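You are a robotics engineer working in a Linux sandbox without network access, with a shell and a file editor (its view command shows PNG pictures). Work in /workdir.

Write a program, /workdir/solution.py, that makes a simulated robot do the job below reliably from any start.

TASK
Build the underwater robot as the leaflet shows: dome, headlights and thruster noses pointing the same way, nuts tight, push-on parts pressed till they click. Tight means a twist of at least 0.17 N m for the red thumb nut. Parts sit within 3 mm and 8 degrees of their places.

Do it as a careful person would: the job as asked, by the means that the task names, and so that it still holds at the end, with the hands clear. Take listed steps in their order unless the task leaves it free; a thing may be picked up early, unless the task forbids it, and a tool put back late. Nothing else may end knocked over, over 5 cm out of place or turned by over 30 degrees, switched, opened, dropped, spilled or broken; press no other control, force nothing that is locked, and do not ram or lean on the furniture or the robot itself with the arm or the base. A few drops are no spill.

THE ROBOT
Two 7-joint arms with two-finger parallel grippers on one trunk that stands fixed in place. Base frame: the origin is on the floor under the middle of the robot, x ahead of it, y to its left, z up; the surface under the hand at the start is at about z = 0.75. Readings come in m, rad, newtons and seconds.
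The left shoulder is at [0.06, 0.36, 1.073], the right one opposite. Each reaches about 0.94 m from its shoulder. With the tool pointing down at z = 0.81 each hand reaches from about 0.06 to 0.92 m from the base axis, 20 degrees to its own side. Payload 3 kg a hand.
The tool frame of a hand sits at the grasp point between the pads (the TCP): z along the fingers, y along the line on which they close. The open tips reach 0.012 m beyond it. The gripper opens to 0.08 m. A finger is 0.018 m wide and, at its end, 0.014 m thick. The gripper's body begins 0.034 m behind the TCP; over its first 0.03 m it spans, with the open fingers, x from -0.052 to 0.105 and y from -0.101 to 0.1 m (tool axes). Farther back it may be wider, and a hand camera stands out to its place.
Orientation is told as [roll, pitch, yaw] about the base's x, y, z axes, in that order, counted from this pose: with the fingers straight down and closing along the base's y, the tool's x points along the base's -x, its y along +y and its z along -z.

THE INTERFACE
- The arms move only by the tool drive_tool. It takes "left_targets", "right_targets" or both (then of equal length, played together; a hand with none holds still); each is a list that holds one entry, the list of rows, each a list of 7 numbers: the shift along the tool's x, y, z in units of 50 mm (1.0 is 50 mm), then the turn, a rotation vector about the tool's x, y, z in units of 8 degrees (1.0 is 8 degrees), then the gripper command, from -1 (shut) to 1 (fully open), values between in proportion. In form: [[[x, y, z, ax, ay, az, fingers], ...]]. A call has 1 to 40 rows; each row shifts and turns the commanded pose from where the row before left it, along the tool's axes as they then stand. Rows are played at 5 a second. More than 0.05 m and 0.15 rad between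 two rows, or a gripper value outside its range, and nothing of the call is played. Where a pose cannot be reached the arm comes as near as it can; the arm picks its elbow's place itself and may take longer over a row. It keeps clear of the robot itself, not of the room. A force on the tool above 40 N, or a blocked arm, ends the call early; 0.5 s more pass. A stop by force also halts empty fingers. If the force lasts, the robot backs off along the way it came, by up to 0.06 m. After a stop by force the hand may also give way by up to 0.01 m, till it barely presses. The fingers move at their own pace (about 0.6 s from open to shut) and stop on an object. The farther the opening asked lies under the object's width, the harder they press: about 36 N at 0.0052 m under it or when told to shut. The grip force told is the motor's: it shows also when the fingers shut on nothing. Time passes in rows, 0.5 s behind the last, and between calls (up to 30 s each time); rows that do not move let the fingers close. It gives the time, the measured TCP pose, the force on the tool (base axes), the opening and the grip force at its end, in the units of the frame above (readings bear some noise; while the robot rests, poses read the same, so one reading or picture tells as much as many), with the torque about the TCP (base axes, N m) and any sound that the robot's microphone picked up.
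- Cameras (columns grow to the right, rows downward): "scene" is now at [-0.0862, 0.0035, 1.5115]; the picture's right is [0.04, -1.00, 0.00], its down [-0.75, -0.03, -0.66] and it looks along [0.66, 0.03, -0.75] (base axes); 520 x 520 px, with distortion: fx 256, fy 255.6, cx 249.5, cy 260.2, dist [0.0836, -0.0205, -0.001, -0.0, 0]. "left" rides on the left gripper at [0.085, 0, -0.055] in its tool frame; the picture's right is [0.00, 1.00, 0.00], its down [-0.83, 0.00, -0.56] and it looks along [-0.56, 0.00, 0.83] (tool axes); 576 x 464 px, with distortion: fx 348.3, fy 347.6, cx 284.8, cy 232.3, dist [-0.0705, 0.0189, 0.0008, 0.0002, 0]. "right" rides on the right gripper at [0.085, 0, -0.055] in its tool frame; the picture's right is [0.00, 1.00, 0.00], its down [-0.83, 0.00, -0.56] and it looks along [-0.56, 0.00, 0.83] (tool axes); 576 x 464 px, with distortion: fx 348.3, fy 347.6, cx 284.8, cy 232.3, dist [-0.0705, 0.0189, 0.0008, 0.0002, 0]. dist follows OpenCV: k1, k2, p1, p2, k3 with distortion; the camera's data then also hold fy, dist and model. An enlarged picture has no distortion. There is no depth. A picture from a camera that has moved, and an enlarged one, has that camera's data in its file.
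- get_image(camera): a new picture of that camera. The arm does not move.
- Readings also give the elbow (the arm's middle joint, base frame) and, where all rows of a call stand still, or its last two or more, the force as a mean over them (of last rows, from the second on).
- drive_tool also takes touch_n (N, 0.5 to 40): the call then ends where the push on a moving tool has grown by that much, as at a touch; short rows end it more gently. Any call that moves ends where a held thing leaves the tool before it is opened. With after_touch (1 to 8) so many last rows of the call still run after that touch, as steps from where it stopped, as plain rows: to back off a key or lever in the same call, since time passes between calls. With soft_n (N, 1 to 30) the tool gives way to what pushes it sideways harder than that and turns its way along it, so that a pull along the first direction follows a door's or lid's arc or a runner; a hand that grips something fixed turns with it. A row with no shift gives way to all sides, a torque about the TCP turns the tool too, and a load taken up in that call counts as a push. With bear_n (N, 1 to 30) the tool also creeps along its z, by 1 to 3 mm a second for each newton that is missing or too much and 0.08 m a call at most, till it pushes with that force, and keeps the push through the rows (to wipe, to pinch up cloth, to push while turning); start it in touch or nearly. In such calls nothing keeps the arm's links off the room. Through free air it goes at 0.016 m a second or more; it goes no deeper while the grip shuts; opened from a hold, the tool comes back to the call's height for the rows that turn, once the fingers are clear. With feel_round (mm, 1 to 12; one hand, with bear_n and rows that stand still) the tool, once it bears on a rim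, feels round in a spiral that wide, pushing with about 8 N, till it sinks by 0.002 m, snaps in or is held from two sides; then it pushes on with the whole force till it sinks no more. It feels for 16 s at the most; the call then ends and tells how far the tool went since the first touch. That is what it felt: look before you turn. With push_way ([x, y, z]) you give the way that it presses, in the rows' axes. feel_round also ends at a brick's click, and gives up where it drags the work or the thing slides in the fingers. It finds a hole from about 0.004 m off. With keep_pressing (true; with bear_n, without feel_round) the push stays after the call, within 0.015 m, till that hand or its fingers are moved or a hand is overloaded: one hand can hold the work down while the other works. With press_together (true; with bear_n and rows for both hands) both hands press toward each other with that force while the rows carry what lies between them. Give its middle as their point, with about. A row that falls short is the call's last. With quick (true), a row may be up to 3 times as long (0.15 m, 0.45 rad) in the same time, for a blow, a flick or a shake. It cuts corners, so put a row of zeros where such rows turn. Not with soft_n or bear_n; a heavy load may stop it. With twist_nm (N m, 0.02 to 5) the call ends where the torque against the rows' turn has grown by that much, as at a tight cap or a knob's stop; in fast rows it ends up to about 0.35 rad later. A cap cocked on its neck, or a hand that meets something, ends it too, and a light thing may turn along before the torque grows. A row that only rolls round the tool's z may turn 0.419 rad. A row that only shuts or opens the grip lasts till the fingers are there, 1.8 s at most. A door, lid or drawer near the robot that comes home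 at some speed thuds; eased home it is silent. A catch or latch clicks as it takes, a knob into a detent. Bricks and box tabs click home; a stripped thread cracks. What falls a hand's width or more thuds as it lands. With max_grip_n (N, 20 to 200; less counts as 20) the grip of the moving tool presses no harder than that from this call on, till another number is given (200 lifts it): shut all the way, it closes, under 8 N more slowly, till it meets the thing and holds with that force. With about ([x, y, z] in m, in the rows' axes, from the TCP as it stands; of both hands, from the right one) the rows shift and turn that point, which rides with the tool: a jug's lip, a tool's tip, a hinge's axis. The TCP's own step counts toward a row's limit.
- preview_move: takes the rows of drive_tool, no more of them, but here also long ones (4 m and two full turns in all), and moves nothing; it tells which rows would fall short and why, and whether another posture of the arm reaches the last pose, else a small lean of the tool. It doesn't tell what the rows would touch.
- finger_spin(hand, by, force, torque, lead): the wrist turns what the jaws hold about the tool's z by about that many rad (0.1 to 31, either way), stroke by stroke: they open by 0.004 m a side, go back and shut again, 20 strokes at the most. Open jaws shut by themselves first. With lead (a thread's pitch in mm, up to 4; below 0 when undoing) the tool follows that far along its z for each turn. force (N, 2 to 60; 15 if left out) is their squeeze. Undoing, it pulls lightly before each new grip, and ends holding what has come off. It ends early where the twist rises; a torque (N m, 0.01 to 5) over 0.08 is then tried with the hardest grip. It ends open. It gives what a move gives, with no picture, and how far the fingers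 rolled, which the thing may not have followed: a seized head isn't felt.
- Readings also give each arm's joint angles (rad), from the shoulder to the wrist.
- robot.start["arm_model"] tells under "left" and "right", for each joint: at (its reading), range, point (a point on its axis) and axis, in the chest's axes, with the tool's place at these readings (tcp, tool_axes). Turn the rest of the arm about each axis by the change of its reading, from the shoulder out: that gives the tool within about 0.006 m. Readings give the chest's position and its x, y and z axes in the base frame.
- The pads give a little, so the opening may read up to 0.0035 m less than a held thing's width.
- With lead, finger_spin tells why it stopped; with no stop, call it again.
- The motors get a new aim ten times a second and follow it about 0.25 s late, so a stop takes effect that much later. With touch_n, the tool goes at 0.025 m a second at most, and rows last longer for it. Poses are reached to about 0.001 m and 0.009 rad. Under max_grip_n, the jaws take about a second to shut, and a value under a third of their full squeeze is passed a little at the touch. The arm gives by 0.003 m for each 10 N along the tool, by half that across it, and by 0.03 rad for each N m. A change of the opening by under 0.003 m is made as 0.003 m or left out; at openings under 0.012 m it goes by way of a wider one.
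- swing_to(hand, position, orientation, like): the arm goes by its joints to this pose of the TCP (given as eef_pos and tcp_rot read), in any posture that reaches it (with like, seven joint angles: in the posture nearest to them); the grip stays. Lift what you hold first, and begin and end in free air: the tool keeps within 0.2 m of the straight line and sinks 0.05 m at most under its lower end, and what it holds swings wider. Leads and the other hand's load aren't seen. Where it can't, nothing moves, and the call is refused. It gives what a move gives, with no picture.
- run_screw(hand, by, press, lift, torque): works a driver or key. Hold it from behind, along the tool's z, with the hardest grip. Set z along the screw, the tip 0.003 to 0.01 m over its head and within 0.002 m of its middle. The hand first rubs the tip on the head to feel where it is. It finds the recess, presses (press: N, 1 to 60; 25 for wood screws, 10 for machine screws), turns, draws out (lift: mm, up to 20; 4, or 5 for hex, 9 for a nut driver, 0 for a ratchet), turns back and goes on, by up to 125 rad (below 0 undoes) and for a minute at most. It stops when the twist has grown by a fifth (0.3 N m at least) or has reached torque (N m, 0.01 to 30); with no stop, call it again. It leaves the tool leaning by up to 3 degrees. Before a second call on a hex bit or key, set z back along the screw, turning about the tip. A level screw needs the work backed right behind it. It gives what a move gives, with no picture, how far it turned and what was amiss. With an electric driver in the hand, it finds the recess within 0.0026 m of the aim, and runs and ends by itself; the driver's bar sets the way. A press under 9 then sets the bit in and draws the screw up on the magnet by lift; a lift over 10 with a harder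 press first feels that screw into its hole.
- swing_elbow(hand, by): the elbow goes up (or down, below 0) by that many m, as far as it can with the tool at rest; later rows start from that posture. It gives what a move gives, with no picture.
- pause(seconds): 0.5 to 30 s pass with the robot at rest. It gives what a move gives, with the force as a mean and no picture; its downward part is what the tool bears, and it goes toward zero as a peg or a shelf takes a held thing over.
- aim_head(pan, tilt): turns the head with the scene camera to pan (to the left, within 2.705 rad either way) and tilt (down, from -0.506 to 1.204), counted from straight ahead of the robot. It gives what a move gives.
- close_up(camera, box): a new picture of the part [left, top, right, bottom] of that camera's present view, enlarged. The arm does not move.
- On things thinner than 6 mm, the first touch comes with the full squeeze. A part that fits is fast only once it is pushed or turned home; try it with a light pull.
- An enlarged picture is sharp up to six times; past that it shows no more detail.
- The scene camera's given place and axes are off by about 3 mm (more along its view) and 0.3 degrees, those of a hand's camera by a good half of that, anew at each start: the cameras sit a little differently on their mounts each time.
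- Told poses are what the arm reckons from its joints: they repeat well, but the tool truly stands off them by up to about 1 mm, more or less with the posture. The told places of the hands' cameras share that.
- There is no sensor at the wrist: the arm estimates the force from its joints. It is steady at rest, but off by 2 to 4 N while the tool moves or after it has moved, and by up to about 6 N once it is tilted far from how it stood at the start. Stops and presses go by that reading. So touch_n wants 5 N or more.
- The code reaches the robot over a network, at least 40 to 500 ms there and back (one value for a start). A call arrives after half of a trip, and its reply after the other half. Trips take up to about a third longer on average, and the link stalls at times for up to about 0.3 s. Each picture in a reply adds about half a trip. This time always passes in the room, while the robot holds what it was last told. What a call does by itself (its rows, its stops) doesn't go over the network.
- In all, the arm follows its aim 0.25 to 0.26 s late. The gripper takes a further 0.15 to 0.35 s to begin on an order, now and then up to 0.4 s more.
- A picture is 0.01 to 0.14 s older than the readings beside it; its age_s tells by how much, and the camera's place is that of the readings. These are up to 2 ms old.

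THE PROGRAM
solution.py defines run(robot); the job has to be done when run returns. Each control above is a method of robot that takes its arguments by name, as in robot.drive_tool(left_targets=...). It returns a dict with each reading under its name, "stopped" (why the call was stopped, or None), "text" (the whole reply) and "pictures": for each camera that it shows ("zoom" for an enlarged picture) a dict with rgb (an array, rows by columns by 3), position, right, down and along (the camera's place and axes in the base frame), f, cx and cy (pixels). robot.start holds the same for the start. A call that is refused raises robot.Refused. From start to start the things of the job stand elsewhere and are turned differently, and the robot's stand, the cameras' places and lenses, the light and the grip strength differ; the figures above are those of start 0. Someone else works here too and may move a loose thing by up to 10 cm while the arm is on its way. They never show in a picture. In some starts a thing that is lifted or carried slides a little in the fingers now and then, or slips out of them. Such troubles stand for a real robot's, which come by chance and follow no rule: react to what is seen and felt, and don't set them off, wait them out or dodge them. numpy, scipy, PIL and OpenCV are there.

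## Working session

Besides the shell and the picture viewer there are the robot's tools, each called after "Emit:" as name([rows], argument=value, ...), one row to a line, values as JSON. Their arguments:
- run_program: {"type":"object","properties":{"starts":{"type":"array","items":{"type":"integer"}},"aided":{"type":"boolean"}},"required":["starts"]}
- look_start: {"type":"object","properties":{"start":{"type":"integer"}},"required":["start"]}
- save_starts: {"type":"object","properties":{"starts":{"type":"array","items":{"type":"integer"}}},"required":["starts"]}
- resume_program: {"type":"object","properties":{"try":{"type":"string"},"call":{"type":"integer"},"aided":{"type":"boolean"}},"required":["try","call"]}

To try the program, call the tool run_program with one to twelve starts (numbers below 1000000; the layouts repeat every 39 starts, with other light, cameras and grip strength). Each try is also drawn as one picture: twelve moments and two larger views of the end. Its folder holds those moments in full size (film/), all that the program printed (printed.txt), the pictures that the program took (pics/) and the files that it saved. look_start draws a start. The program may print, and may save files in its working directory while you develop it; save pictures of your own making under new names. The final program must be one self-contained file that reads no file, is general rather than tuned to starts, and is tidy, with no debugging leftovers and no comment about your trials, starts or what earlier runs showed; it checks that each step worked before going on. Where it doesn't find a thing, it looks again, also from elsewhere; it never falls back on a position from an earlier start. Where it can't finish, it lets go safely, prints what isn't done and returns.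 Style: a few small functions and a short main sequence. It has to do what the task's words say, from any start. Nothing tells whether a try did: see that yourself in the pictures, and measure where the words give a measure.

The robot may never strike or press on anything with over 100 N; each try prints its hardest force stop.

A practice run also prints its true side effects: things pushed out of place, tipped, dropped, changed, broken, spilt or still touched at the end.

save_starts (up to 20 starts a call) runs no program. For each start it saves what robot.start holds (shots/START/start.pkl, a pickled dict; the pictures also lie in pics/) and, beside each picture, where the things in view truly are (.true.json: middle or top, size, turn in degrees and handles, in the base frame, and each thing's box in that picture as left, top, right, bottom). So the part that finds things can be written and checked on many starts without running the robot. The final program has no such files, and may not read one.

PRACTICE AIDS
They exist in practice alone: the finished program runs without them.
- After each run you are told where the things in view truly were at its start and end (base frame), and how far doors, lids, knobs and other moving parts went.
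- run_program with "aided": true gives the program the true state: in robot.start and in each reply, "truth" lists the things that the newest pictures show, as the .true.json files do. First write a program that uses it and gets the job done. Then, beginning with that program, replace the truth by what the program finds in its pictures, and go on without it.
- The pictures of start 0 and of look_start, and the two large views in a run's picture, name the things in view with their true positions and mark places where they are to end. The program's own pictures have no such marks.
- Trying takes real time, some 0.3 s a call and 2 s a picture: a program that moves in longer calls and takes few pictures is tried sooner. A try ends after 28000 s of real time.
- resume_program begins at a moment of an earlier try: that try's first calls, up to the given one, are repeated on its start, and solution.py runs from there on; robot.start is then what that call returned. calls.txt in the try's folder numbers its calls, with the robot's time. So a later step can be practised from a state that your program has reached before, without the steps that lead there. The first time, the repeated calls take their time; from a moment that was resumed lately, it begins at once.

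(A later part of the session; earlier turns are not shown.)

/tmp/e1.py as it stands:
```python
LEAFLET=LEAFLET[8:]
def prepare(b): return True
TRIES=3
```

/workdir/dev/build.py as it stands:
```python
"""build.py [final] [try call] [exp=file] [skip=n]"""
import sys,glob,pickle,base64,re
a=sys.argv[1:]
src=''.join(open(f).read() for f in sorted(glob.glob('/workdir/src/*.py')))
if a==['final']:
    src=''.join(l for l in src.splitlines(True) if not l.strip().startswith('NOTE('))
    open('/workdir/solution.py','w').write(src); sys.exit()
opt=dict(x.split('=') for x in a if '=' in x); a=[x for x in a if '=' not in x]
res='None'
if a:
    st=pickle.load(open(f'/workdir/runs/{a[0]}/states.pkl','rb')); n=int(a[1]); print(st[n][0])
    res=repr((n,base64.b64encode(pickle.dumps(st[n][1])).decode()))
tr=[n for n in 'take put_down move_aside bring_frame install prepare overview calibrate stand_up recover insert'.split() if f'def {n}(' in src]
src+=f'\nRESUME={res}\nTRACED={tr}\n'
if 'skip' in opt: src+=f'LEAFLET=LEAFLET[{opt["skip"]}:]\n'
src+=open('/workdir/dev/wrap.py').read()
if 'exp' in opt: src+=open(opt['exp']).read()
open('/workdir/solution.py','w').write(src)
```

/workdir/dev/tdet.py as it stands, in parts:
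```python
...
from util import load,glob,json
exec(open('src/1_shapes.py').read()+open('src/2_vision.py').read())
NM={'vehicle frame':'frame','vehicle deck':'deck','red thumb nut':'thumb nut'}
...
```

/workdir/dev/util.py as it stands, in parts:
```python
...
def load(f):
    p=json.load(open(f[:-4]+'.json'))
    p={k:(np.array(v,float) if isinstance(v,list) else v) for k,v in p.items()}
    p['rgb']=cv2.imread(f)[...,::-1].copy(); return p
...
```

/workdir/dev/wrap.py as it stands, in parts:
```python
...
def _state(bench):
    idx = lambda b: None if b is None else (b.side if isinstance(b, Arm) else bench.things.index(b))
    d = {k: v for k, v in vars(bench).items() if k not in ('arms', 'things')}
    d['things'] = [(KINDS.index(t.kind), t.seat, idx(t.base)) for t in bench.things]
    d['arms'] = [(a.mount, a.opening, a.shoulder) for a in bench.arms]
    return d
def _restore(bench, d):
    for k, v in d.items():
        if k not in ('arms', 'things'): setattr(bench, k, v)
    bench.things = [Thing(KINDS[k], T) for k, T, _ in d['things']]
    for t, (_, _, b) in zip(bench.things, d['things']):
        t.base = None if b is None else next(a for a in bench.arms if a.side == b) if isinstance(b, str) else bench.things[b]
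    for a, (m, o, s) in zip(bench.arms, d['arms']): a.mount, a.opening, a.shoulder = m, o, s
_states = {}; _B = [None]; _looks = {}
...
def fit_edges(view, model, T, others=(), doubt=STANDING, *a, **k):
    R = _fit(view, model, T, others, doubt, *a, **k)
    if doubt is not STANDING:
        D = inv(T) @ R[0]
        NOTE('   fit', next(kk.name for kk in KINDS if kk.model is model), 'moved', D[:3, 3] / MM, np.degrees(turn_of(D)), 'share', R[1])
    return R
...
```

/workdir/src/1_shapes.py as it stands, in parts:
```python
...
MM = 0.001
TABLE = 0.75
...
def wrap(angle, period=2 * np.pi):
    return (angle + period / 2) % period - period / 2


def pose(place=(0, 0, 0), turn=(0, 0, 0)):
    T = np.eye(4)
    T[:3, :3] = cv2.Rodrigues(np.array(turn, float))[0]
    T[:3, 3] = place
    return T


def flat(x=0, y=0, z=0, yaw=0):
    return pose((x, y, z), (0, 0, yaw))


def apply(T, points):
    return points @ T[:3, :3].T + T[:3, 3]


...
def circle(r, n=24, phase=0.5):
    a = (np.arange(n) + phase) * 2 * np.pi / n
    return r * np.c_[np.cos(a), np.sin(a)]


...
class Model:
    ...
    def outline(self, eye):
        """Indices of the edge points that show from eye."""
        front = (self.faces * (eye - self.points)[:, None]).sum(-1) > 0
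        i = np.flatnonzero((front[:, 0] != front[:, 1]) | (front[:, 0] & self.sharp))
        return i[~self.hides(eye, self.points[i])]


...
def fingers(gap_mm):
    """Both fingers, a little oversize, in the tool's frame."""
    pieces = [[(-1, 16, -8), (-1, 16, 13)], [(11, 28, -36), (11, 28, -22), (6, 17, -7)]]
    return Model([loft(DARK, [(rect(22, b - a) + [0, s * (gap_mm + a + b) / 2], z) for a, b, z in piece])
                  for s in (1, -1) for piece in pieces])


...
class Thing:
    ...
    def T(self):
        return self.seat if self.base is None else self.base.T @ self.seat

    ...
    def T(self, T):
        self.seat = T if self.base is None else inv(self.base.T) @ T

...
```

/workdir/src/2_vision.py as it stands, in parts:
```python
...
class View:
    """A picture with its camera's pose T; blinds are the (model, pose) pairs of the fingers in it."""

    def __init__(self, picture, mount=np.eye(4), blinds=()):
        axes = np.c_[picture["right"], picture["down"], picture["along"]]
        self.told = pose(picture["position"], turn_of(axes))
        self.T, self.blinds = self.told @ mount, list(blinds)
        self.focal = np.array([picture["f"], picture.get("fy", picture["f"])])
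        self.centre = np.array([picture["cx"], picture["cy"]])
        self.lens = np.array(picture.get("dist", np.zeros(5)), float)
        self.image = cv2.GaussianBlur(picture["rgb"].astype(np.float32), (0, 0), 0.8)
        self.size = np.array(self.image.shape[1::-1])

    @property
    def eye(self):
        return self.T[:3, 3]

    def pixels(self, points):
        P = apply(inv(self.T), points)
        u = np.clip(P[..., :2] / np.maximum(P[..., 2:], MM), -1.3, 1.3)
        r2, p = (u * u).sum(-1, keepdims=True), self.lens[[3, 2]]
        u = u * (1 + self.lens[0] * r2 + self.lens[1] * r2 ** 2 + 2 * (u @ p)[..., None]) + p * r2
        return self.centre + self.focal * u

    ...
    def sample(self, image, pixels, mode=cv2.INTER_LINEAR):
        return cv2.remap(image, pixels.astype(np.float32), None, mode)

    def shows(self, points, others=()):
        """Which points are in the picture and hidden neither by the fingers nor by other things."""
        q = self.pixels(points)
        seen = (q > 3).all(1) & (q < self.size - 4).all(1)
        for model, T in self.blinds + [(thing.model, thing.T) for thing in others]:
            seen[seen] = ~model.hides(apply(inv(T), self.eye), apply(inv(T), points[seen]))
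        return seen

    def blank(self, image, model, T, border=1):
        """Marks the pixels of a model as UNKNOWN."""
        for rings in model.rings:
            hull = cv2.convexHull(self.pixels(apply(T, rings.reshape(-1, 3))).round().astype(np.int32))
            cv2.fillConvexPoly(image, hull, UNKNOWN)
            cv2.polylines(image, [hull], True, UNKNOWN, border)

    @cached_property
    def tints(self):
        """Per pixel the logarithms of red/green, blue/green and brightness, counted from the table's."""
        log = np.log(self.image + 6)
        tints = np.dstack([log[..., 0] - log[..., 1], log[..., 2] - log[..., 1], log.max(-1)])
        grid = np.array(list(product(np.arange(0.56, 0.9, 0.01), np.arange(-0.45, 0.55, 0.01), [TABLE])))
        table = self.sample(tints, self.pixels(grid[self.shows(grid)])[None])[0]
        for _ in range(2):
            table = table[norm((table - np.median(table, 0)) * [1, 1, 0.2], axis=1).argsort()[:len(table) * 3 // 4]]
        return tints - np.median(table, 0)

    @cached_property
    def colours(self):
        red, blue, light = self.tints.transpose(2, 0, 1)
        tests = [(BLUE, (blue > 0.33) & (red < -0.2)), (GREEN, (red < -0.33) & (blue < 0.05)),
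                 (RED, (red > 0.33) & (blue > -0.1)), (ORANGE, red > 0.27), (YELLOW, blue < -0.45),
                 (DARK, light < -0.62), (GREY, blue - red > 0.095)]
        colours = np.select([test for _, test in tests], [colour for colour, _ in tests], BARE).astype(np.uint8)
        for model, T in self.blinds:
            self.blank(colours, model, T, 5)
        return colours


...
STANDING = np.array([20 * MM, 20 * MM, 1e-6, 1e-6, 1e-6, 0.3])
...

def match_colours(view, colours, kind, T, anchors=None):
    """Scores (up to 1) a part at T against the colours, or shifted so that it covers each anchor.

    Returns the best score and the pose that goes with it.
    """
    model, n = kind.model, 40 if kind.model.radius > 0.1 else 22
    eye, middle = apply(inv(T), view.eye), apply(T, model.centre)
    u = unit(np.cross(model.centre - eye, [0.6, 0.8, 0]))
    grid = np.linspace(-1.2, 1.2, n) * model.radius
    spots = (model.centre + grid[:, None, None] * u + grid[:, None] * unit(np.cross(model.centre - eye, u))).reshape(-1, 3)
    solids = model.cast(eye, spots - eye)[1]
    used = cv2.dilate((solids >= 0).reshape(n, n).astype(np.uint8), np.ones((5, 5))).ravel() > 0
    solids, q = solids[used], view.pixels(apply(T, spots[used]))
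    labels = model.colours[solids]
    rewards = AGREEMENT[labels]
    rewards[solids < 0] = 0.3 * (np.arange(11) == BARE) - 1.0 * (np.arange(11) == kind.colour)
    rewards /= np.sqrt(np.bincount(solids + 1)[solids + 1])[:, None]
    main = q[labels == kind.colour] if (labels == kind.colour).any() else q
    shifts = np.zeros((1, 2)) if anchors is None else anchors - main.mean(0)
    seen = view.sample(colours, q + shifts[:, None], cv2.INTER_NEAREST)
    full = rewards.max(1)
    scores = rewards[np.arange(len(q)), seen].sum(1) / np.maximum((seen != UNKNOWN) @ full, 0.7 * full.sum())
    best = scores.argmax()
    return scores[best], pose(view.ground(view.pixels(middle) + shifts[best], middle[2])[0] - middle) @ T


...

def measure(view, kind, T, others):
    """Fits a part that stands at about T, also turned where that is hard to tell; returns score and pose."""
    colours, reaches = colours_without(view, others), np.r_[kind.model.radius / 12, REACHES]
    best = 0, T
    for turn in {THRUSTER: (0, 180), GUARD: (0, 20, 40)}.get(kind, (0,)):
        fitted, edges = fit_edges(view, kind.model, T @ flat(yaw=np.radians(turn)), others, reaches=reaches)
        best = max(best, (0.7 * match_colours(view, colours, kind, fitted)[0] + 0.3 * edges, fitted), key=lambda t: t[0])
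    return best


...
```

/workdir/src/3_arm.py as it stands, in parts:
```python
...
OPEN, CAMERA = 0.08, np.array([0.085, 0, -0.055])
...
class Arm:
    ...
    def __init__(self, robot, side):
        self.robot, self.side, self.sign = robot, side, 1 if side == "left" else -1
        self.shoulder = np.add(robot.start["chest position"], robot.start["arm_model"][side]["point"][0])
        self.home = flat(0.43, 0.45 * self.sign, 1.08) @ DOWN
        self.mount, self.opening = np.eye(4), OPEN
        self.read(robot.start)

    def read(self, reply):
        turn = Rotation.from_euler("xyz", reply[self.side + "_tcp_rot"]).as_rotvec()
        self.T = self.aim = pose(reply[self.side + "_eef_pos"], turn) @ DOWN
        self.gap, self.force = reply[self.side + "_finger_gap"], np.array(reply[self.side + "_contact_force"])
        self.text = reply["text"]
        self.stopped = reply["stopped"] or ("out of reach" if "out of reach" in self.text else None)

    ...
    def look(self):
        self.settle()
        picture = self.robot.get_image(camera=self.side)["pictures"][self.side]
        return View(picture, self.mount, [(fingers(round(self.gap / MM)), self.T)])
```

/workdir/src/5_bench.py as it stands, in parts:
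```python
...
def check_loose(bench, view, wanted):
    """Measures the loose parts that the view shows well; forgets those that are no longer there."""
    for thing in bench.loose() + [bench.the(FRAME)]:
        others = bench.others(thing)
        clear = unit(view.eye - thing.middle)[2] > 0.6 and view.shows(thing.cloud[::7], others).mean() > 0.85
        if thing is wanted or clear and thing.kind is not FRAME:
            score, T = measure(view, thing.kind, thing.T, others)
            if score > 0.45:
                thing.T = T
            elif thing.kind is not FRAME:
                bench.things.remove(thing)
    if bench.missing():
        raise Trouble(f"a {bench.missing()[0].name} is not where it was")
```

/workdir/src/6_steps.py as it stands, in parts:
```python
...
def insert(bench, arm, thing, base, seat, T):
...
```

```bash
cd /workdir; cat > dev/lg.sh <<'E'
#!/bin/bash
# lg.sh try [from to] [all]
f=/workdir/runs/$1*/log.txt; a=${2:-0}; b=${3:-99999}
awk -F'[# ]' -v a=$a -v b=$b '(/^#/ && $2>=a && $2<=b) || !/^#/' $f | sed -E 's/^#([0-9]+) [0-9]+s +/\1 /; s/drive_tool//; s/_targets//; s/\.00\b//g' | { if [ -z "$4" ]; then grep -vE '^[0-9]+ (\. |look)'; else grep -v 'pause\|look'; fi; } | cut -c1-${W:-190}
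E
chmod +x dev/lg.sh; dev/lg.sh 014 | head -120
```

```text
356 > install deck[0 0]
356 > take deck@[838.62 392.49 750]-106.69 left cost 0.5 tilt 0 rank 1 to [651.64 10.19 825.95]
360 seen deck [838.23 393.24 750] moved [-0.39 0.76 0] -0.02 score 0.35
360 TROUBLE a deck is not where it was
360 > overview
374 > install deck[0 0]
374 > take deck@[836.75 392.79 750]-106.66 left cost 0.5 tilt 0 rank 1 to [651.64 10.19 825.95]
377 seen deck [837.84 393.20 750] moved [1.09 0.42 0] -0.09 score 0.36
377 TROUBLE a deck is not where it was
377 > overview
391 > install deck[0 0]
391 > take deck@[836.74 392.82 750]-106.66 left cost 0.5 tilt 0 rank 1 to [651.64 10.19 825.95]
394 seen deck [837.88 393.28 750] moved [1.14 0.46 0] -0.09 score 0.38
394 TROUBLE a deck is not where it was
394 Traceback (most recent call last):
  File "solution.py", line 1156, in run
    try: (EXPERIMENT if 'EXPERIMENT' in globals() else _run)(robot)
         ~~~~~~~~~~~~~~~~~~~~~~~~~~~~~~~~~~~~~~~~~~~~~~~~~~~^^^^^^^
  File "solution.py", line 1074, in run
    achieve(bench, install, seat)
    ~~~~~~~^^^^^^^^^^^^^^^^^^^^^^
  File "solution.py", line 1067, in achieve
    raise Trouble("too many tries")
<run_path>.Trouble: too many tries

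394 cpu 18.18
```

```bash
cd /workdir; python3 - <<'E'
s=open('src/2_vision.py').read()
s=s.replace('''    """A picture with its camera's pose T; blinds are the (model, pose) pairs of the fingers in it."""

    def __init__(self, picture, mount=np.eye(4), blinds=()):''','''    """A picture with its camera's pose T.

    blinds are the (model, pose) pairs of the fingers in it; paint is the table's tint, if known.
    """

    def __init__(self, picture, mount, blinds, paint=None):''')
s=s.replace('''        self.size = np.array(self.image.shape[1::-1])
''','''        self.size = np.array(self.image.shape[1::-1])
        self.paint = self.table_tint() if paint is None else paint
''')
a=s.index("    @cached_property\n    def tints"); b=s.index("        tests = [")
s=s[:a]+'''    def tints(self):
        """Per pixel the logarithms of red/green, blue/green and brightness."""
        log = np.log(self.image + 6)
        return np.dstack([log[..., 0] - log[..., 1], log[..., 2] - log[..., 1], log.max(-1)])

    def table_tint(self):
        grid = np.array(list(product(np.arange(0.56, 0.9, 0.01), np.arange(-0.45, 0.55, 0.01), [TABLE])))
        table = self.sample(self.tints(), self.pixels(grid[self.shows(grid)])[None])[0]
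        for _ in range(2):
            table = table[norm((table - np.median(table, 0)) * [1, 1, 0.2], axis=1).argsort()[:len(table) * 3 // 4]]
        return np.median(table, 0)

    @cached_property
    def colours(self):
        red, blue, light = (self.tints() - self.paint).transpose(2, 0, 1)
'''+s[b:]
s=s.replace("def match_colours(view, colours, kind, T, anchors=None):","def match_colours(view, colours, kind, T, anchors=None, least=0.7):")
s=s.replace("0.7 * full.sum())","least * full.sum())")
s=s.replace("    Returns the best score and the pose that goes with it.","    The score drops when under `least` of the part shows.  Returns the best score and its pose.")
s=s.replace("def measure(view, kind, T, others):","def measure(view, kind, T, others, least=0.7):")
s=s.replace('''        best = max(best, (0.7 * match_colours(view, colours, kind, fitted)[0] + 0.3 * edges, fitted), key=lambda t: t[0])
''','''        score = 0.7 * match_colours(view, colours, kind, fitted, least=least)[0] + 0.3 * edges
        best = max(best, (score, fitted), key=lambda t: t[0])
''')
open('src/2_vision.py','w').write(s)
s=open('src/3_arm.py').read()
s=s.replace("self.mount, self.opening = np.eye(4), OPEN","self.mount, self.paint, self.opening = np.eye(4), None, OPEN")
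s=s.replace('''        return View(picture, self.mount, [(fingers(round(self.gap / MM)), self.T)])
''','''        view = View(picture, self.mount, [(fingers(round(self.gap / MM)), self.T)], self.paint)
        self.paint = view.paint
        return view
''')
open('src/3_arm.py','w').write(s)
s=open('src/5_bench.py').read()
s=s.replace("measure(view, thing.kind, thing.T, others)","measure(view, thing.kind, thing.T, others, least=0.2)")
open('src/5_bench.py','w').write(s)
s=open('dev/wrap.py').read()
s=s.replace("(a.mount, a.opening, a.shoulder) for a in","(a.mount, a.opening, a.shoulder, a.paint) for a in").replace("for a, (m, o, s) in zip(bench.arms, d['arms']): a.mount, a.opening, a.shoulder = m, o, s","for a, v in zip(bench.arms, d['arms']): a.mount, a.opening, a.shoulder, a.paint = v")
open('dev/wrap.py','w').write(s)
E
cat > dev/off.py <<'E'
import sys,time,glob,json,pickle; sys.path.insert(0,'/workdir/dev')
from util import load
def NOTE(*a): pass
exec(''.join(open(f).read() for f in sorted(glob.glob('/workdir/src/*.py'))))
np.set_printoptions(precision=2,suppress=True,linewidth=160)
CAMT=np.eye(4); CAMT[:3,:3]=np.c_[[0,1,0],[-.828,0,-.5605],[-.5605,0,.828]]; CAMT[:3,3]=[.085,0,-.055]
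def mkview(f,mount=np.eye(4),paint=None,gap=80):
    p=load(f); v=View(p,mount,[],np.zeros(3)); v.blinds=[(fingers(gap),v.told@inv(CAMT))]
    v.paint=v.table_tint() if paint is None else paint; return v
def draw(im,v,model,T,others=(),col=(255,0,255),k=1):
    P=apply(T,model.points[model.outline(apply(inv(T),v.eye))]); P=P[v.shows(P,others)]
    for q in v.pixels(P): cv2.circle(im,tuple(((q+.5)*k-.5).round().astype(int).tolist()),0,col)
E
python3 - <<'E'
exec(open('/workdir/dev/off.py').read())
fs=sorted(glob.glob('/workdir/runs/011_start2/pics/0*_*t.png'))[2:6]; print(fs)
P=[mkview(f).paint for f in fs]; print(P)
f='/workdir/runs/013_start2/states.pkl'; st=pickle.load(open(f,'rb'))
for n,(t,d) in st.items(): d['arms']=[(*a[:3],p) for a,p in zip(d['arms'],(P[0],P[2]))]
pickle.dump(st,open(f,'wb'))
E
python3 dev/build.py 013_start2 356 exp=/tmp/e1.py
```

```text
['/workdir/runs/011_start2/pics/005_right.png', '/workdir/runs/011_start2/pics/009_right.png', '/workdir/runs/011_start2/pics/015_left.png', '/workdir/runs/011_start2/pics/019_left.png']
[array([ 0.04, -0.1 ,  5.08], dtype=float32), array([ 0.04, -0.1 ,  4.91], dtype=float32), array([ 0.06, -0.13,  4.95], dtype=float32), array([ 0.06, -0.13,  4.97], dtype=float32)]
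install
```

Emit:
resume_program(try="013_start2", call=356)

```text
start 2: the program ran to its end; ended at 1056 s after 128 calls; force stops 0; side effects: none; picture: runs/015_start2/film.png
truly, at the start (base frame, m): vehicle frame middle [0.752, 0.096, 0.794], turned -91.0 degrees; pressure hull middle [0.889, -0.068, 0.779], turned -69.0 degrees; vehicle deck middle [0.838, 0.392, 0.767], turned -107.0 degrees; ballast weight middle [0.719, -0.055, 0.764], turned -76.0 degrees; ballast weight middle [0.772, -0.17, 0.764], turned -96.0 degrees; battery pack middle [0.791, -0.326, 0.768], turned -106.0 degrees; thruster middle [0.775, -0.109, 0.774], turned -115.0 degrees; headlight middle [0.72, -0.174, 0.769], turned -70.0 degrees; red thumb nut middle [0.634, -0.089, 0.757], turned -97.0 degrees; propeller middle [0.665, -0.221, 0.759], turned -83.0 degrees; propeller guard middle [0.609, 0.184, 0.764], turned -96.0 degrees; float middle [0.641, 0.256, 0.766], turned -92.0 degrees; float middle [0.669, 0.334, 0.766], turned -77.0 degrees; thruster middle [0.831, -0.194, 0.774], turned -97.0 degrees; headlight middle [0.587, -0.287, 0.769], turned -83.0 degrees; red thumb nut middle [0.659, -0.15, 0.757], turned -93.0 degrees
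truly, at the end (base frame, m): vehicle frame middle [0.648, 0.009, 0.794], turned -89.0 degrees; pressure hull middle [0.649, -0.017, 0.792], turned -89.0 degrees; vehicle deck middle [0.649, 0.008, 0.843], turned -89.0 degrees; ballast weight middle [0.604, -0.014, 0.778], turned -166.0 degrees; thruster middle [0.602, 0.081, 0.789], turned -90.0 degrees; headlight middle [0.605, -0.069, 0.783], turned -89.0 degrees; red thumb nut middle [0.698, 0.038, 0.838], turned -127.0 degrees; propeller middle [0.604, -0.017, 0.844], turned -108.0 degrees; propeller guard middle [0.609, 0.184, 0.764], turned -96.0 degrees; float middle [0.641, 0.256, 0.766], turned -92.0 degrees; float middle [0.669, 0.334, 0.766], turned -77.0 degrees; red thumb nut middle [0.598, 0.036, 0.838], turned 174.0 degrees; propeller middle [0.695, -0.015, 0.844], turned -90.0 degrees; propeller guard middle [0.59, 0.329, 0.764], turned -129.0 degrees; float middle [0.694, 0.403, 0.766], turned -92.0 degrees; float middle [0.62, 0.459, 0.766], turned -91.0 degrees
Traceback (most recent call last):
  File "solution.py", line 1164, in run
    try: (EXPERIMENT if 'EXPERIMENT' in globals() else _run)(robot)
         ~~~~~~~~~~~~~~~~~~~~~~~~~~~~~~~~~~~~~~~~~~~~~~~~~~~^^^^^^^
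  File "solution.py", line 1082, in run
    achieve(bench, install, seat)
    ~~~~~~~^^^^^^^^^^^^^^^^^^^^^^
  File "solution.py", line 1075, in achieve
    raise Trouble("too many tries")
<run_path>.Trouble: too many tries
```

```bash
cd /workdir; dev/lg.sh 015 | head -120
```

```text
356 > install deck[0 0]
356 > take deck@[838.62 392.49 750]-106.69 left cost 0.5 tilt 0 rank 1 to [651.64 10.19 825.95]
360 seen deck [838.06 393.16 750] moved [-0.56 0.67 0] -0.12 score 0.89
363 > insert deck@[838.06 393.16 750]-106.82 frame@[651.57 9.86 749.95]-89.59 deck[0 0]
366 fit frame moved [-1.60 -1.14 0.04] [0 -0 0.34] share 0.97
366 fit deck moved [-1.30 -0.16 1.53] [-0.02 0.08 0.23] share 0.95
369 fit frame moved [0.06 0.08 0.15] [-0 0 -0.04] share 0.97
369 fit deck moved [0.17 -0.05 -0.09] [0.12 -0.06 -0.04] share 0.96
372 insert deck left 1.11 off [0.19 0.13 1.10]
377 fit deck moved [0.15 -0.85 1.15] [-0 0 -0.17] share 0.89
377 fit deck moved [0.12 0.07 -0.17] [0.16 0.29 0.08] share 0.88
377 verify deck [0.12 0.07 -0.17] [0.16 0.29 0.08] 0.88
377 > install thumb nut[-28 50]
377 > take thumb nut@[600.32 -169.82 750]-4.22 right cost 1.2 tilt 0 rank 0 to [699.46 40.04 831.13]
381 seen thumb nut [601.11 -171.67 750] moved [0.80 -1.85 0] 1.74 score 0.90
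384 > insert thumb nut@[601.11 -171.67 750]-2.49 deck@[649.72 11.56 827.29]-89.46 thumb nut[-28 50]
387 fit deck moved [1.38 0.55 0.37] [-0 0 -0.33] share 0.93
387 fit thumb nut moved [0.23 0.58 -0.27] [0.57 -0.15 0.03] share 0.97
390 fit deck moved [0.14 0.06 0.14] [-0 0 -0.04] share 0.92
390 fit thumb nut moved [0.40 0.32 -0.11] [0.34 -0.10 0.02] share 0.97
393 insert thumb nut left 5.09 off [0.87 0.22 5.09]
394 spun 851.40
395 spun 849.50
396 spun 848.40
401 fit deck moved [1.23 2.09 -0.04] [0 -0 0.39] share 0.96
401 fit thumb nut moved [-1.15 -0.06 0.26] [-0.63 0.17 0.05] share 0.93
401 verify thumb nut [-1.15 -0.06 0.26] [-0.63 0.17 0.05] 0.93
401 > install thumb nut[-28 -50]
401 > move_aside thumb nut@[659.32 -150.61 750]-7.39
401 > take thumb nut@[659.32 -150.61 750]-7.39 right cost 1.4 tilt 14 rank 0 to [640 -170 750]
404 seen thumb nut [659.83 -151.15 750] moved [0.51 -0.53 0] 0.25 score 0.87
407 > put_down thumb nut@[659.83 -151.15 750]-7.14 right cost 1.4 tilt 14 rank 0 to [640 -170 750]
410 fit thumb nut moved [0.41 -0.19 0.45] [-0.28 -0.02 0.02] share 0.95
416 seen thumb nut [640.24 -170.33 750] moved [0.24 -0.33 0] -0.50 score 0.90
416 > install thumb nut[-28 -50]
416 > take thumb nut@[640.24 -170.33 750]-7.89 right cost 1.2 tilt 0 rank 0 to [602.17 36.36 831.70]
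419 seen thumb nut [640.44 -170.36 750] moved [0.20 -0.03 0] 1.15 score 0.89
422 > insert thumb nut@[640.44 -170.36 750]-6.75 deck@[652.44 8.83 827.77]-89.44 thumb nut[-28 -50]
425 fit deck moved [0.61 0.48 -0.18] [0 -0 0.16] share 0.96
425 fit thumb nut moved [0.30 0.13 -0.05] [0.80 -0 -0.02] share 0.98
428 insert thumb nut left 7.43 off [0.28 -0.49 7.43]
429 spun 852.70
430 spun 850.20
431 spun 850
436 fit deck moved [0.63 -3.50 -0.23] [0 -0 0.10] share 0.95
436 fit thumb nut moved [-0.86 1.23 0.04] [0.33 -0.46 0.01] share 0.93
436 verify thumb nut [-0.86 1.23 0.04] [0.33 -0.46 0.01] 0.93
436 > install propeller[22 45]
436 > take propeller@[595.66 -231.58 750]26.49 right cost 1.2 tilt 0 rank 0 to [694.74 -13.77 833.43]
439 seen propeller [665.12 -219.44 750] moved [0.06 -0.18 -0] -3.02 score 0.86
439 seen propeller [595.92 -231.87 750] moved [0.26 -0.29 -0] 0.68 score 0.87
442 > insert propeller@[595.92 -231.87 750]27.18 deck@[649.43 7.55 827.37]-89.18 propeller[22 45]
445 fit deck moved [-0.27 0.37 0.14] [0 -0 0.03] share 0.88
445 fit propeller moved [1.29 -0.58 0.18] [0.36 -0.67 0.30] share 0.81
448 insert propeller left 1.92 off [0.92 -0.18 1.92]
449 pressed 10 1.82 [-0.20 -0.30 10.90] False
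450 pressed 15 0.62 [-3.30 -1.60 15.40] True
455 fit deck moved [-0.27 0.24 -0.22] [0 -0 0.11] share 0.85
455 fit propeller moved [-0.08 0.13 1] [0.54 -0.06 -0.28] share 0.69
455 verify propeller [-0.08 0.13 1] [0.54 -0.06 -0.28] 0.69
455 > install propeller[22 -45]
455 > take propeller@[665.12 -219.44 750]35.70 right cost 1.2 tilt 0 rank 0 to [605.41 -14.63 833.42]
458 seen propeller [665.15 -219.04 750] moved [0.03 0.40 0] 2.93 score 0.82
461 > insert propeller@[665.15 -219.04 750]38.63 deck@[650.03 8.10 827.28]-89.04 propeller[22 -45]
464 fit deck moved [0.59 -0.21 -0.17] [-0 0 -0.09] share 0.81
464 fit propeller moved [0.52 -0.26 -0.37] [0.58 -1.04 0.06] share 0.70
467 insert propeller left 5.17 off [0.68 0.28 5.18]
468 pressed 10 1.17 [0.50 1.60 9.50] False
469 pressed 15 0.98 [-1.20 0.50 14.90] False
470 pressed 20 0.08 [-3.60 0.80 20.10] True
475 fit deck moved [-0.11 0.07 0.16] [0 -0 0.04] share 0.88
475 fit propeller moved [0.18 0.22 0.63] [0.48 -0.06 -0.22] share 0.56
475 verify propeller [0.18 0.22 0.63] [0.48 -0.06 -0.22] 0.56
475 > install beacon[-80 0]
475 > move_aside beacon@[892.66 -205.67 750]-8.20
475 > take beacon@[892.66 -205.67 750]-8.20 right cost 1.9 tilt 21 rank 0 to [820 -240 750]
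478 seen beacon [892.78 -206.15 750] moved [0.11 -0.48 -0] -12.84 score 0.81
478 TROUBLE the beacon stands otherwise than it seemed
478 > install beacon[-80 0]
478 > move_aside beacon@[892.78 -206.15 750]-21.05
478 > take beacon@[892.78 -206.15 750]-21.05 right cost 1.9 tilt 21 rank 0 to [820 -240 750]
481 seen beacon [892.86 -206.24 750] moved [0.09 -0.09 -0] -13.20 score 0.88
481 TROUBLE the beacon stands otherwise than it seemed
481 > install beacon[-80 0]
481 > move_aside beacon@[892.86 -206.24 750]-34.24
481 > take beacon@[892.86 -206.24 750]-34.24 right cost 1.9 tilt 21 rank 0 to [820 -240 750]
484 seen beacon [892.93 -206.32 750] moved [0.06 -0.08 -0] -12.64 score 0.85
484 TROUBLE the beacon stands otherwise than it seemed
484 Traceback (most recent call last):
  File "solution.py", line 1164, in run
    try: (EXPERIMENT if 'EXPERIMENT' in globals() else _run)(robot)
         ~~~~~~~~~~~~~~~~~~~~~~~~~~~~~~~~~~~~~~~~~~~~~~~~~~~^^^^^^^
  File "solution.py", line 1082, in run
    achieve(bench, install, seat)
    ~~~~~~~^^^^^^^^^^^^^^^^^^^^^^
  File "solution.py", line 1075, in achieve
    raise Trouble("too many tries")
<run_path>.Trouble: too many tries

484 cpu 9.69
```

```bash
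cd /workdir; W=700 dev/lg.sh 015 392 397 all; W=700 dev/lg.sh 015 428 432 all;  W=300 dev/lg.sh 015 448 451 all; grep -E '^(39[3-7]|4(28|29|3[0-2])) ' runs/015_start2/calls.txt
```

```text
393 .  {'right': 10, 'touch_n': 8} [700.30 38.90 855.40] [-0.29 1.32 60.39] gap 23.10 F [2.20 0 -0.40] STOP row 9 (right hand): the force on the tool changed by as much as was asked 
393 insert thumb nut left 5.09 off [0.87 0.22 5.09]
394 . finger_spin {'hand': 'right', 'by': 31, 'torque': 0.22, 'lead': 1.0} [700.60 39.40 851.40] [-0.97 -0.40 -70.19] gap 36.30 F [0.20 0.60 -0.90]  fingers rolled: 17.977 | strokes: 7
394 spun 851.40
395 . finger_spin {'hand': 'right', 'by': 31, 'torque': 0.22, 'lead': 1.0} [700.30 39.90 849.50] [-1.09 -0.11 -81.19] gap 36.30 F [1.90 0.40 -0.10]  fingers rolled: 15.882 | strokes: 6
395 spun 849.50
396 . finger_spin {'hand': 'right', 'by': 31, 'torque': 0.22, 'lead': 1.0} [700.50 39.90 848.40] [1.09 0 96.09] gap 36.30 F [0.60 -0.20 -2.70] STOP t the wrist rose to the torque asked for fingers rolled: 4.102 | strokes: 4
396 spun 848.40
397 .  {'right': 1} [700.60 39.90 848.40] [1.09 0 96.09] gap 41.40 F [0.50 -0.30 -2.80]  
  File "solution.py", line 1164, in run
    try: (EXPERIMENT if 'EXPERIMENT' in globals() else _run)(robot)
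         ~~~~~~~~~~~~~~~~~~~~~~~~~~~~~~~~~~~~~~~~~~~~~~~~~~~^^^^^^^
  File "solution.py", line 1082, in run
    achieve(bench, install, seat)
    ~~~~~~~^^^^^^^^^^^^^^^^^^^^^^
  File "solution.py", line 1075, in achieve
    raise Trouble("too many tries")
<run_path>.Trouble: too many tries

428 .  {'right': 10, 'touch_n': 8} [603 35.10 856.60] [0 1.09 120.49] gap 23.50 F [0.50 1 -1.40] STOP row 8 (right hand): the force on the tool changed by as much as was asked 
428 insert thumb nut left 7.43 off [0.28 -0.49 7.43]
429 . finger_spin {'hand': 'right', 'by': 31, 'torque': 0.22, 'lead': 1.0} [600.60 39.50 852.70] [-0.40 -1.32 -89.67] gap 37.20 F [0.50 0.20 -0.60]  fingers rolled: 19.373 | strokes: 7
429 spun 852.70
430 . finger_spin {'hand': 'right', 'by': 31, 'torque': 0.22, 'lead': 1.0} [600.70 38.10 850.20] [-0.69 -1.09 -90.30] gap 36.30 F [-0.10 0.70 0.20]  fingers rolled: 15.708 | strokes: 6
430 spun 850.20
431 . finger_spin {'hand': 'right', 'by': 31, 'torque': 0.22, 'lead': 1.0} [600.40 38.90 850] [-0.06 1.60 37.82] gap 56.30 F [-0.50 0.90 -1.70] STOP t the wrist rose to the torque asked for fingers rolled: 4.992 | strokes: 4
431 spun 850
432 .  {'right': 1} [600.40 38.90 850] [-0.06 1.60 37.82] gap 61.40 F [-0.30 1.10 -1.70]  
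  File "solution.py", line 1164, in run
    try: (EXPERIMENT if 'EXPERIMENT' in globals() else _run)(robot)
         ~~~~~~~~~~~~~~~~~~~~~~~~~~~~~~~~~~~~~~~~~~~~~~~~~~~^^^^^^^
  File "solution.py", line 1082, in run
    achieve(bench, install, seat)
    ~~~~~~~^^^^^^^^^^^^^^^^^^^^^^
  File "solution.py", line 1075, in achieve
    raise Trouble("too many tries")
<run_path>.Trouble: too many tries

448 .  {'right': 9, 'touch_n': 8} [695.40 -12.30 856.40] [-0.23 0.63 60.79] gap 11.20 F [1.50 -0.90 6.10]  
448 insert propeller left 1.92 off [0.92 -0.18 1.92]
449 .  {'right': 5, 'bear_n': 10} [695.50 -12.10 856.30] [-0.23 0.52 60.79] gap 11.20 F [-0.20 -0.30 10.90]  
449 pressed 10 1.82 [-0.20 -0.30 10.90] False
450 .  {'right': 5, 'bear_n': 15} [695 -12 855.10] [-0.23 0.52 60.79] gap 11.20 F [-3.30 -1.60 15.40]  heard: snap
450 pressed 15 0.62 [-3.30 -1.60 15.40] True
451 .  {'right': 1} [694.90 -12 855] [-0.17 0.40 60.79] gap 16.30 F [0.40 0.40 -0.60]  
  File "solution.py", line 1164, in run
    try: (EXPERIMENT if 'EXPERIMENT' in globals() else _run)(robot)
         ~~~~~~~~~~~~~~~~~~~~~~~~~~~~~~~~~~~~~~~~~~~~~~~~~~~^^^^^^^
  File "solution.py", line 1082, in run
    achieve(bench, install, seat)
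    ~~~~~~~^^^^^^^^^^^^^^^^^^^^^^
  File "solution.py", line 1075, in achieve
    raise Trouble("too many tries")
<run_path>.Trouble: too many tries

393 611.4 s drive_tool
394 674.3 s finger_spin
395 735.8 s finger_spin
396 769.9 s finger_spin
397 770.9 s drive_tool
428 816.3 s drive_tool
429 880.1 s finger_spin
430 941.8 s finger_spin
431 982.2 s finger_spin
432 983.4 s drive_tool
```

```bash
cd /workdir; python3 - <<'E'
s=open('src/2_vision.py').read()
s=s.replace('''        fitted, edges = fit_edges(view, kind.model, T @ flat(yaw=np.radians(turn)), others, reaches=reaches)
''','''        fitted, edges = fit_edges(view, kind.model, T @ flat(yaw=np.radians(turn)), others, doubt, reaches=reaches)
''').replace('''    best = 0, T
''','''    best, doubt = (0, T), STANDING * [1, 1, 1, 1, 1, 1 if kind.sides or T[2, 2] < 0.9 else 1e-6]
''')
open('src/2_vision.py','w').write(s)
s=open('dev/wrap.py').read()
s=s.replace("if doubt is not STANDING:","if doubt[2] > 1e-5:")
open('dev/wrap.py','w').write(s)
E
sed -i 's/|| !\/^#\/'"'"'/|| (!\/^#\/ \&\& b==99999)'"'"'/' dev/lg.sh
cat > /tmp/e1.py <<'E'
LEAFLET=LEAFLET[13:]
def prepare(b): return True
TRIES=4
E
python3 dev/build.py 015_start2 475 exp=/tmp/e1.py
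```

```text
install
```

Emit:
resume_program(try="015_start2", call=475, aided=true)

```text
start 2: the program ran to its end; ended at 1100 s after 45 calls; force stops 0; side effects: rov guard1 is still touched; picture: runs/016_start2/film.png
truly, at the start (base frame, m): vehicle frame middle [0.752, 0.096, 0.794], turned -91.0 degrees; pressure hull middle [0.889, -0.068, 0.779], turned -69.0 degrees; vehicle deck middle [0.838, 0.392, 0.767], turned -107.0 degrees; ballast weight middle [0.719, -0.055, 0.764], turned -76.0 degrees; ballast weight middle [0.772, -0.17, 0.764], turned -96.0 degrees; battery pack middle [0.791, -0.326, 0.768], turned -106.0 degrees; thruster middle [0.775, -0.109, 0.774], turned -115.0 degrees; headlight middle [0.72, -0.174, 0.769], turned -70.0 degrees; red thumb nut middle [0.634, -0.089, 0.757], turned -97.0 degrees; propeller middle [0.665, -0.221, 0.759], turned -83.0 degrees; propeller guard middle [0.609, 0.184, 0.764], turned -96.0 degrees; float middle [0.641, 0.256, 0.766], turned -92.0 degrees; float middle [0.669, 0.334, 0.766], turned -77.0 degrees; thruster middle [0.831, -0.194, 0.774], turned -97.0 degrees; headlight middle [0.587, -0.287, 0.769], turned -83.0 degrees; red thumb nut middle [0.659, -0.15, 0.757], turned -93.0 degrees
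truly, at the end (base frame, m): vehicle frame middle [0.652, 0.011, 0.794], turned -90.0 degrees; pressure hull middle [0.652, -0.016, 0.792], turned -90.0 degrees; vehicle deck middle [0.652, 0.01, 0.843], turned -90.0 degrees; ballast weight middle [0.608, -0.012, 0.778], turned -168.0 degrees; battery pack middle [0.651, 0.092, 0.782], turned -89.0 degrees; thruster middle [0.606, 0.083, 0.789], turned -91.0 degrees; headlight middle [0.607, -0.067, 0.783], turned -90.0 degrees; red thumb nut middle [0.701, 0.039, 0.838], turned -129.0 degrees; propeller middle [0.665, -0.221, 0.759], turned -83.0 degrees; propeller guard middle [0.609, 0.184, 0.764], turned -96.0 degrees; float middle [0.641, 0.256, 0.766], turned -92.0 degrees; float middle [0.669, 0.334, 0.766], turned -77.0 degrees; headlight middle [0.697, -0.067, 0.783], turned -89.0 degrees; red thumb nut middle [0.601, 0.038, 0.838], turned -76.0 degrees; propeller middle [0.595, -0.234, 0.759], turned -94.0 degrees; propeller guard middle [0.694, 0.002, 0.911], turned -149.0 degrees
insert
    line_up(bench, arm, thing, base, T, seat.depth + 10 * MM)
    ~~~~~~~^^^^^^^^^^^^^^^^^^^^^^^^^^^^^^^^^^^^^^^^^^^^^^^^^^
  File "solution.py", line 985, in line_up
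    travel(bench, arm, raised(base.T @ seat, height) @ inv(thing.seat))
    ~~~~~~^^^^^^^^^^^^^^^^^^^^^^^^^^^^^^^^^^^^^^^^^^^^^^^^^^^^^^^^^^^^^
  File "solution.py", line 771, in travel
    fly(bench, arm, goal)
    ~~~^^^^^^^^^^^^^^^^^^
  File "solution.py", line 785, in fly
    raise Trouble(f"the {arm.side} arm was stopped on its way: {arm.stopped}")
<run_path>.Trouble: the left arm was stopped on its way: out of reach
```

```bash
cd /workdir; dev/lg.sh 016 | grep -v 'seen\|> insert' | head -120
```

```text
475 > install beacon[-80 0]
475 > move_aside beacon@[892.66 -205.67 750]-8.20
475 > take beacon@[892.66 -205.67 750]-8.20 right cost 1.9 tilt 21 rank 0 to [820 -240 750]
481 > put_down beacon@[892.76 -206.40 750]-8.20 right cost 1.9 tilt 21 rank 0 to [820 -240 750]
484 fit beacon moved [3.40 0.50 0.34] [1.49 -3.04 0.38] share 0.93
490 > install beacon[-80 0]
490 > take beacon@[816.52 -242.02 750]-8.20 right cost 0.2 tilt 0 rank 0 to [648.64 87.62 830.92]
499 fit deck moved [-2.05 1.91 0.38] [-0 0 -0.62] share 0.96
499 fit beacon moved [0.69 0.67 -0.22] [1.18 -1.18 -0.02] share 1
502 fit deck moved [-0.12 -0.06 0.09] [-0 0 -0.01] share 0.98
502 fit beacon moved [0.13 0.09 0.03] [0.06 -0.08 -0.01] share 1
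505 insert beacon left 0.52 off [0.74 0.54 0.52]
506 pressed 10 0.32 [-0.50 2.10 9.40] False
507 pressed 15 -0.68 [-5.80 -1.20 15.10] True
512 fit deck moved [0.17 0.15 -0.01] [0 -0 0.02] share 0.98
512 fit beacon moved [0.71 0.60 -1.31] [0.10 -0.52 0.01] share 0.98
512 verify beacon [0.71 0.60 -1.31] [0.10 -0.52 0.01] 0.98
512 > install propeller guard[22 45]
512 > take propeller guard@[589.95 330.22 750]111.21 left cost 0.5 tilt 0 rank 0 to [696.98 -12.10 831.77]
520 TROUBLE the left arm was stopped on its way: out of reach
520 Traceback (most recent call last):
  File "solution.py", line 1164, in run
    try: (EXPERIMENT if 'EXPERIMENT' in globals() else _run)(robot)
         ~~~~~~~~~~~~~~~~~~~~~~~~~~~~~~~~~~~~~~~~~~~~~~~~~~~^^^^^^^
  File "solution.py", line 1082, in run
    achieve(bench, install, seat)
    ~~~~~~~^^^^^^^^^^^^^^^^^^^^^^
  File "solution.py", line 1069, in achieve
    if step(bench, *arguments):
       ~~~~^^^^^^^^^^^^^^^^^^^
  File "solution.py", line 1134, in g
    NOTE('>', name, *[x for x in d if x]); return f(*a, **k)
                                                  ~^^^^^^^^^
  File "solution.py", line 1046, in install
    insert(bench, move.arm, thing, base, seat, T)
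    ~~~~~~^^^^^^^^^^^^^^^^^^^^^^^^^^^^^^^^^^^^^^^
  File "solution.py", line 1134, in g
    NOTE('>', name, *[x for x in d if x]); return f(*a, **k)
                                                  ~^^^^^^^^^
  File "solution.py", line 1003, in insert
    line_up(bench, arm, thing, base, T, seat.depth + 10 * MM)
    ~~~~~~~^^^^^^^^^^^^^^^^^^^^^^^^^^^^^^^^^^^^^^^^^^^^^^^^^^
  File "solution.py", line 985, in line_up
    travel(bench, arm, raised(base.T @ seat, height) @ inv(thing.seat))
    ~~~~~~^^^^^^^^^^^^^^^^^^^^^^^^^^^^^^^^^^^^^^^^^^^^^^^^^^^^^^^^^^^^^
  File "solution.py", line 771, in travel
    fly(bench, arm, goal)
    ~~~^^^^^^^^^^^^^^^^^^
  File "solution.py", line 785, in fly
    raise Trouble(f"the {arm.side} arm was stopped on its way: {arm.stopped}")
<run_path>.Trouble: the left arm was stopped on its way: out of reach

520 cpu 2.84
```

```bash
cd /workdir; W=600 dev/lg.sh 016 512 520 all | grep -v fit | head -20;  W=250 dev/lg.sh 016 478 490 all
```

```text
512 verify beacon [0.71 0.60 -1.31] [0.10 -0.52 0.01] 0.98
512 > install propeller guard[22 45]
512 > take propeller guard@[589.95 330.22 750]111.21 left cost 0.5 tilt 0 rank 0 to [696.98 -12.10 831.77]
513 .  {'right': 20} [432.30 -450 1079.10] [-0.11 0.06 0.23] gap 22 F [2 1 -1.30]  
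514 .  {'left': 12} [589.60 329.80 829.30] [0.23 -0.11 -24.01] gap 53.90 F [1.50 0.60 -1.40]  
516 seen propeller guard [589.65 330.44 750] moved [-0.30 0.22 -0] -0.09 score 0.92
517 .  {'left': 2} [589.20 330.80 814.40] [0.17 -0.11 -23.89] gap 53.90 F [1.40 0 -0.50]  
518 .  {'left': 1, 'touch_n': 8} [589.50 330.10 778.80] [0.17 -0.11 -23.89] gap 53.90 F [-0.30 0.60 2]  
519 .  {'left': 1} [589.40 330.40 778.80] [0 0.29 -23.89] gap 45.10 F [0.40 0.50 2.50]  
519 > insert propeller guard@[589.65 330.44 750]111.12 deck@[651.86 9.65 827.71]-89.71 propeller guard[22 45]
520 .  {'left': 16} [692.90 3.50 925.30] [-0.29 0.40 -43.89] gap 45.10 F [0.20 -0.40 -1.20] STOP h left hand out of reach, approached as far as the arm can: row 13 (row 13: joint 1 at its end (1 is at the shoulder); short by 0.016 m and 0.017 rad)
520 TROUBLE the left arm was stopped on its way: out of reach
520 Traceback (most recent call last):
520 cpu 2.84
478 seen beacon [892.76 -206.40 750] moved [0.10 -0.73 -0] 0 score 0.86
479 .  {'right': 2} [878 -212.40 814.10] [-0.11 -20.91 21.66] gap 26 F [1.60 1.90 -1.50]  
480 .  {'right': 1, 'touch_n': 8} [889.50 -207.90 780.10] [-0.11 -20.80 21.66] gap 26 F [0.70 1.10 -1]  
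481 .  {'right': 1} [889.70 -207.90 780.50] [-0.11 -20.80 21.66] gap 16.90 F [0.70 1.30 -0.70]  
481 > put_down beacon@[892.76 -206.40 750]-8.20 right cost 1.9 tilt 21 rank 0 to [820 -240 750]
482 .  {'right': 6} [816.30 -241.40 795.90] [-0.23 -21.03 21.72] gap 16.90 F [2.20 1.80 -0.80]  
484 fit beacon moved [3.40 0.50 0.34] [1.49 -3.04 0.38] share 0.93
485 .  {'right': 11, 'touch_n': 7} [814.70 -241.70 781.10] [0.23 -17.59 21.03] gap 16.90 F [1.50 1.60 1] STOP row 11 (right hand): the force on the tool changed by as much as was asked 
486 .  {'right': 1} [814.70 -241.80 781.10] [0.23 -17.59 21.03] gap 22 F [1.90 1.80 -0.30]  
487 .  {'right': 3} [809.40 -243.20 799.70] [0.23 -17.59 21.03] gap 22 F [1.80 0.90 -1.70]  
488 .  {'right': 1} [800.70 -246.70 829.30] [0.11 -17.70 21.03] gap 22 F [0.20 1 0]  
490 seen beacon [816.52 -242.02 750] moved [-3.48 -2.02 -0] 0 score 0.84
490 > install beacon[-80 0]
490 > take beacon@[816.52 -242.02 750]-8.20 right cost 0.2 tilt 0 rank 0 to [648.64 87.62 830.92]
```

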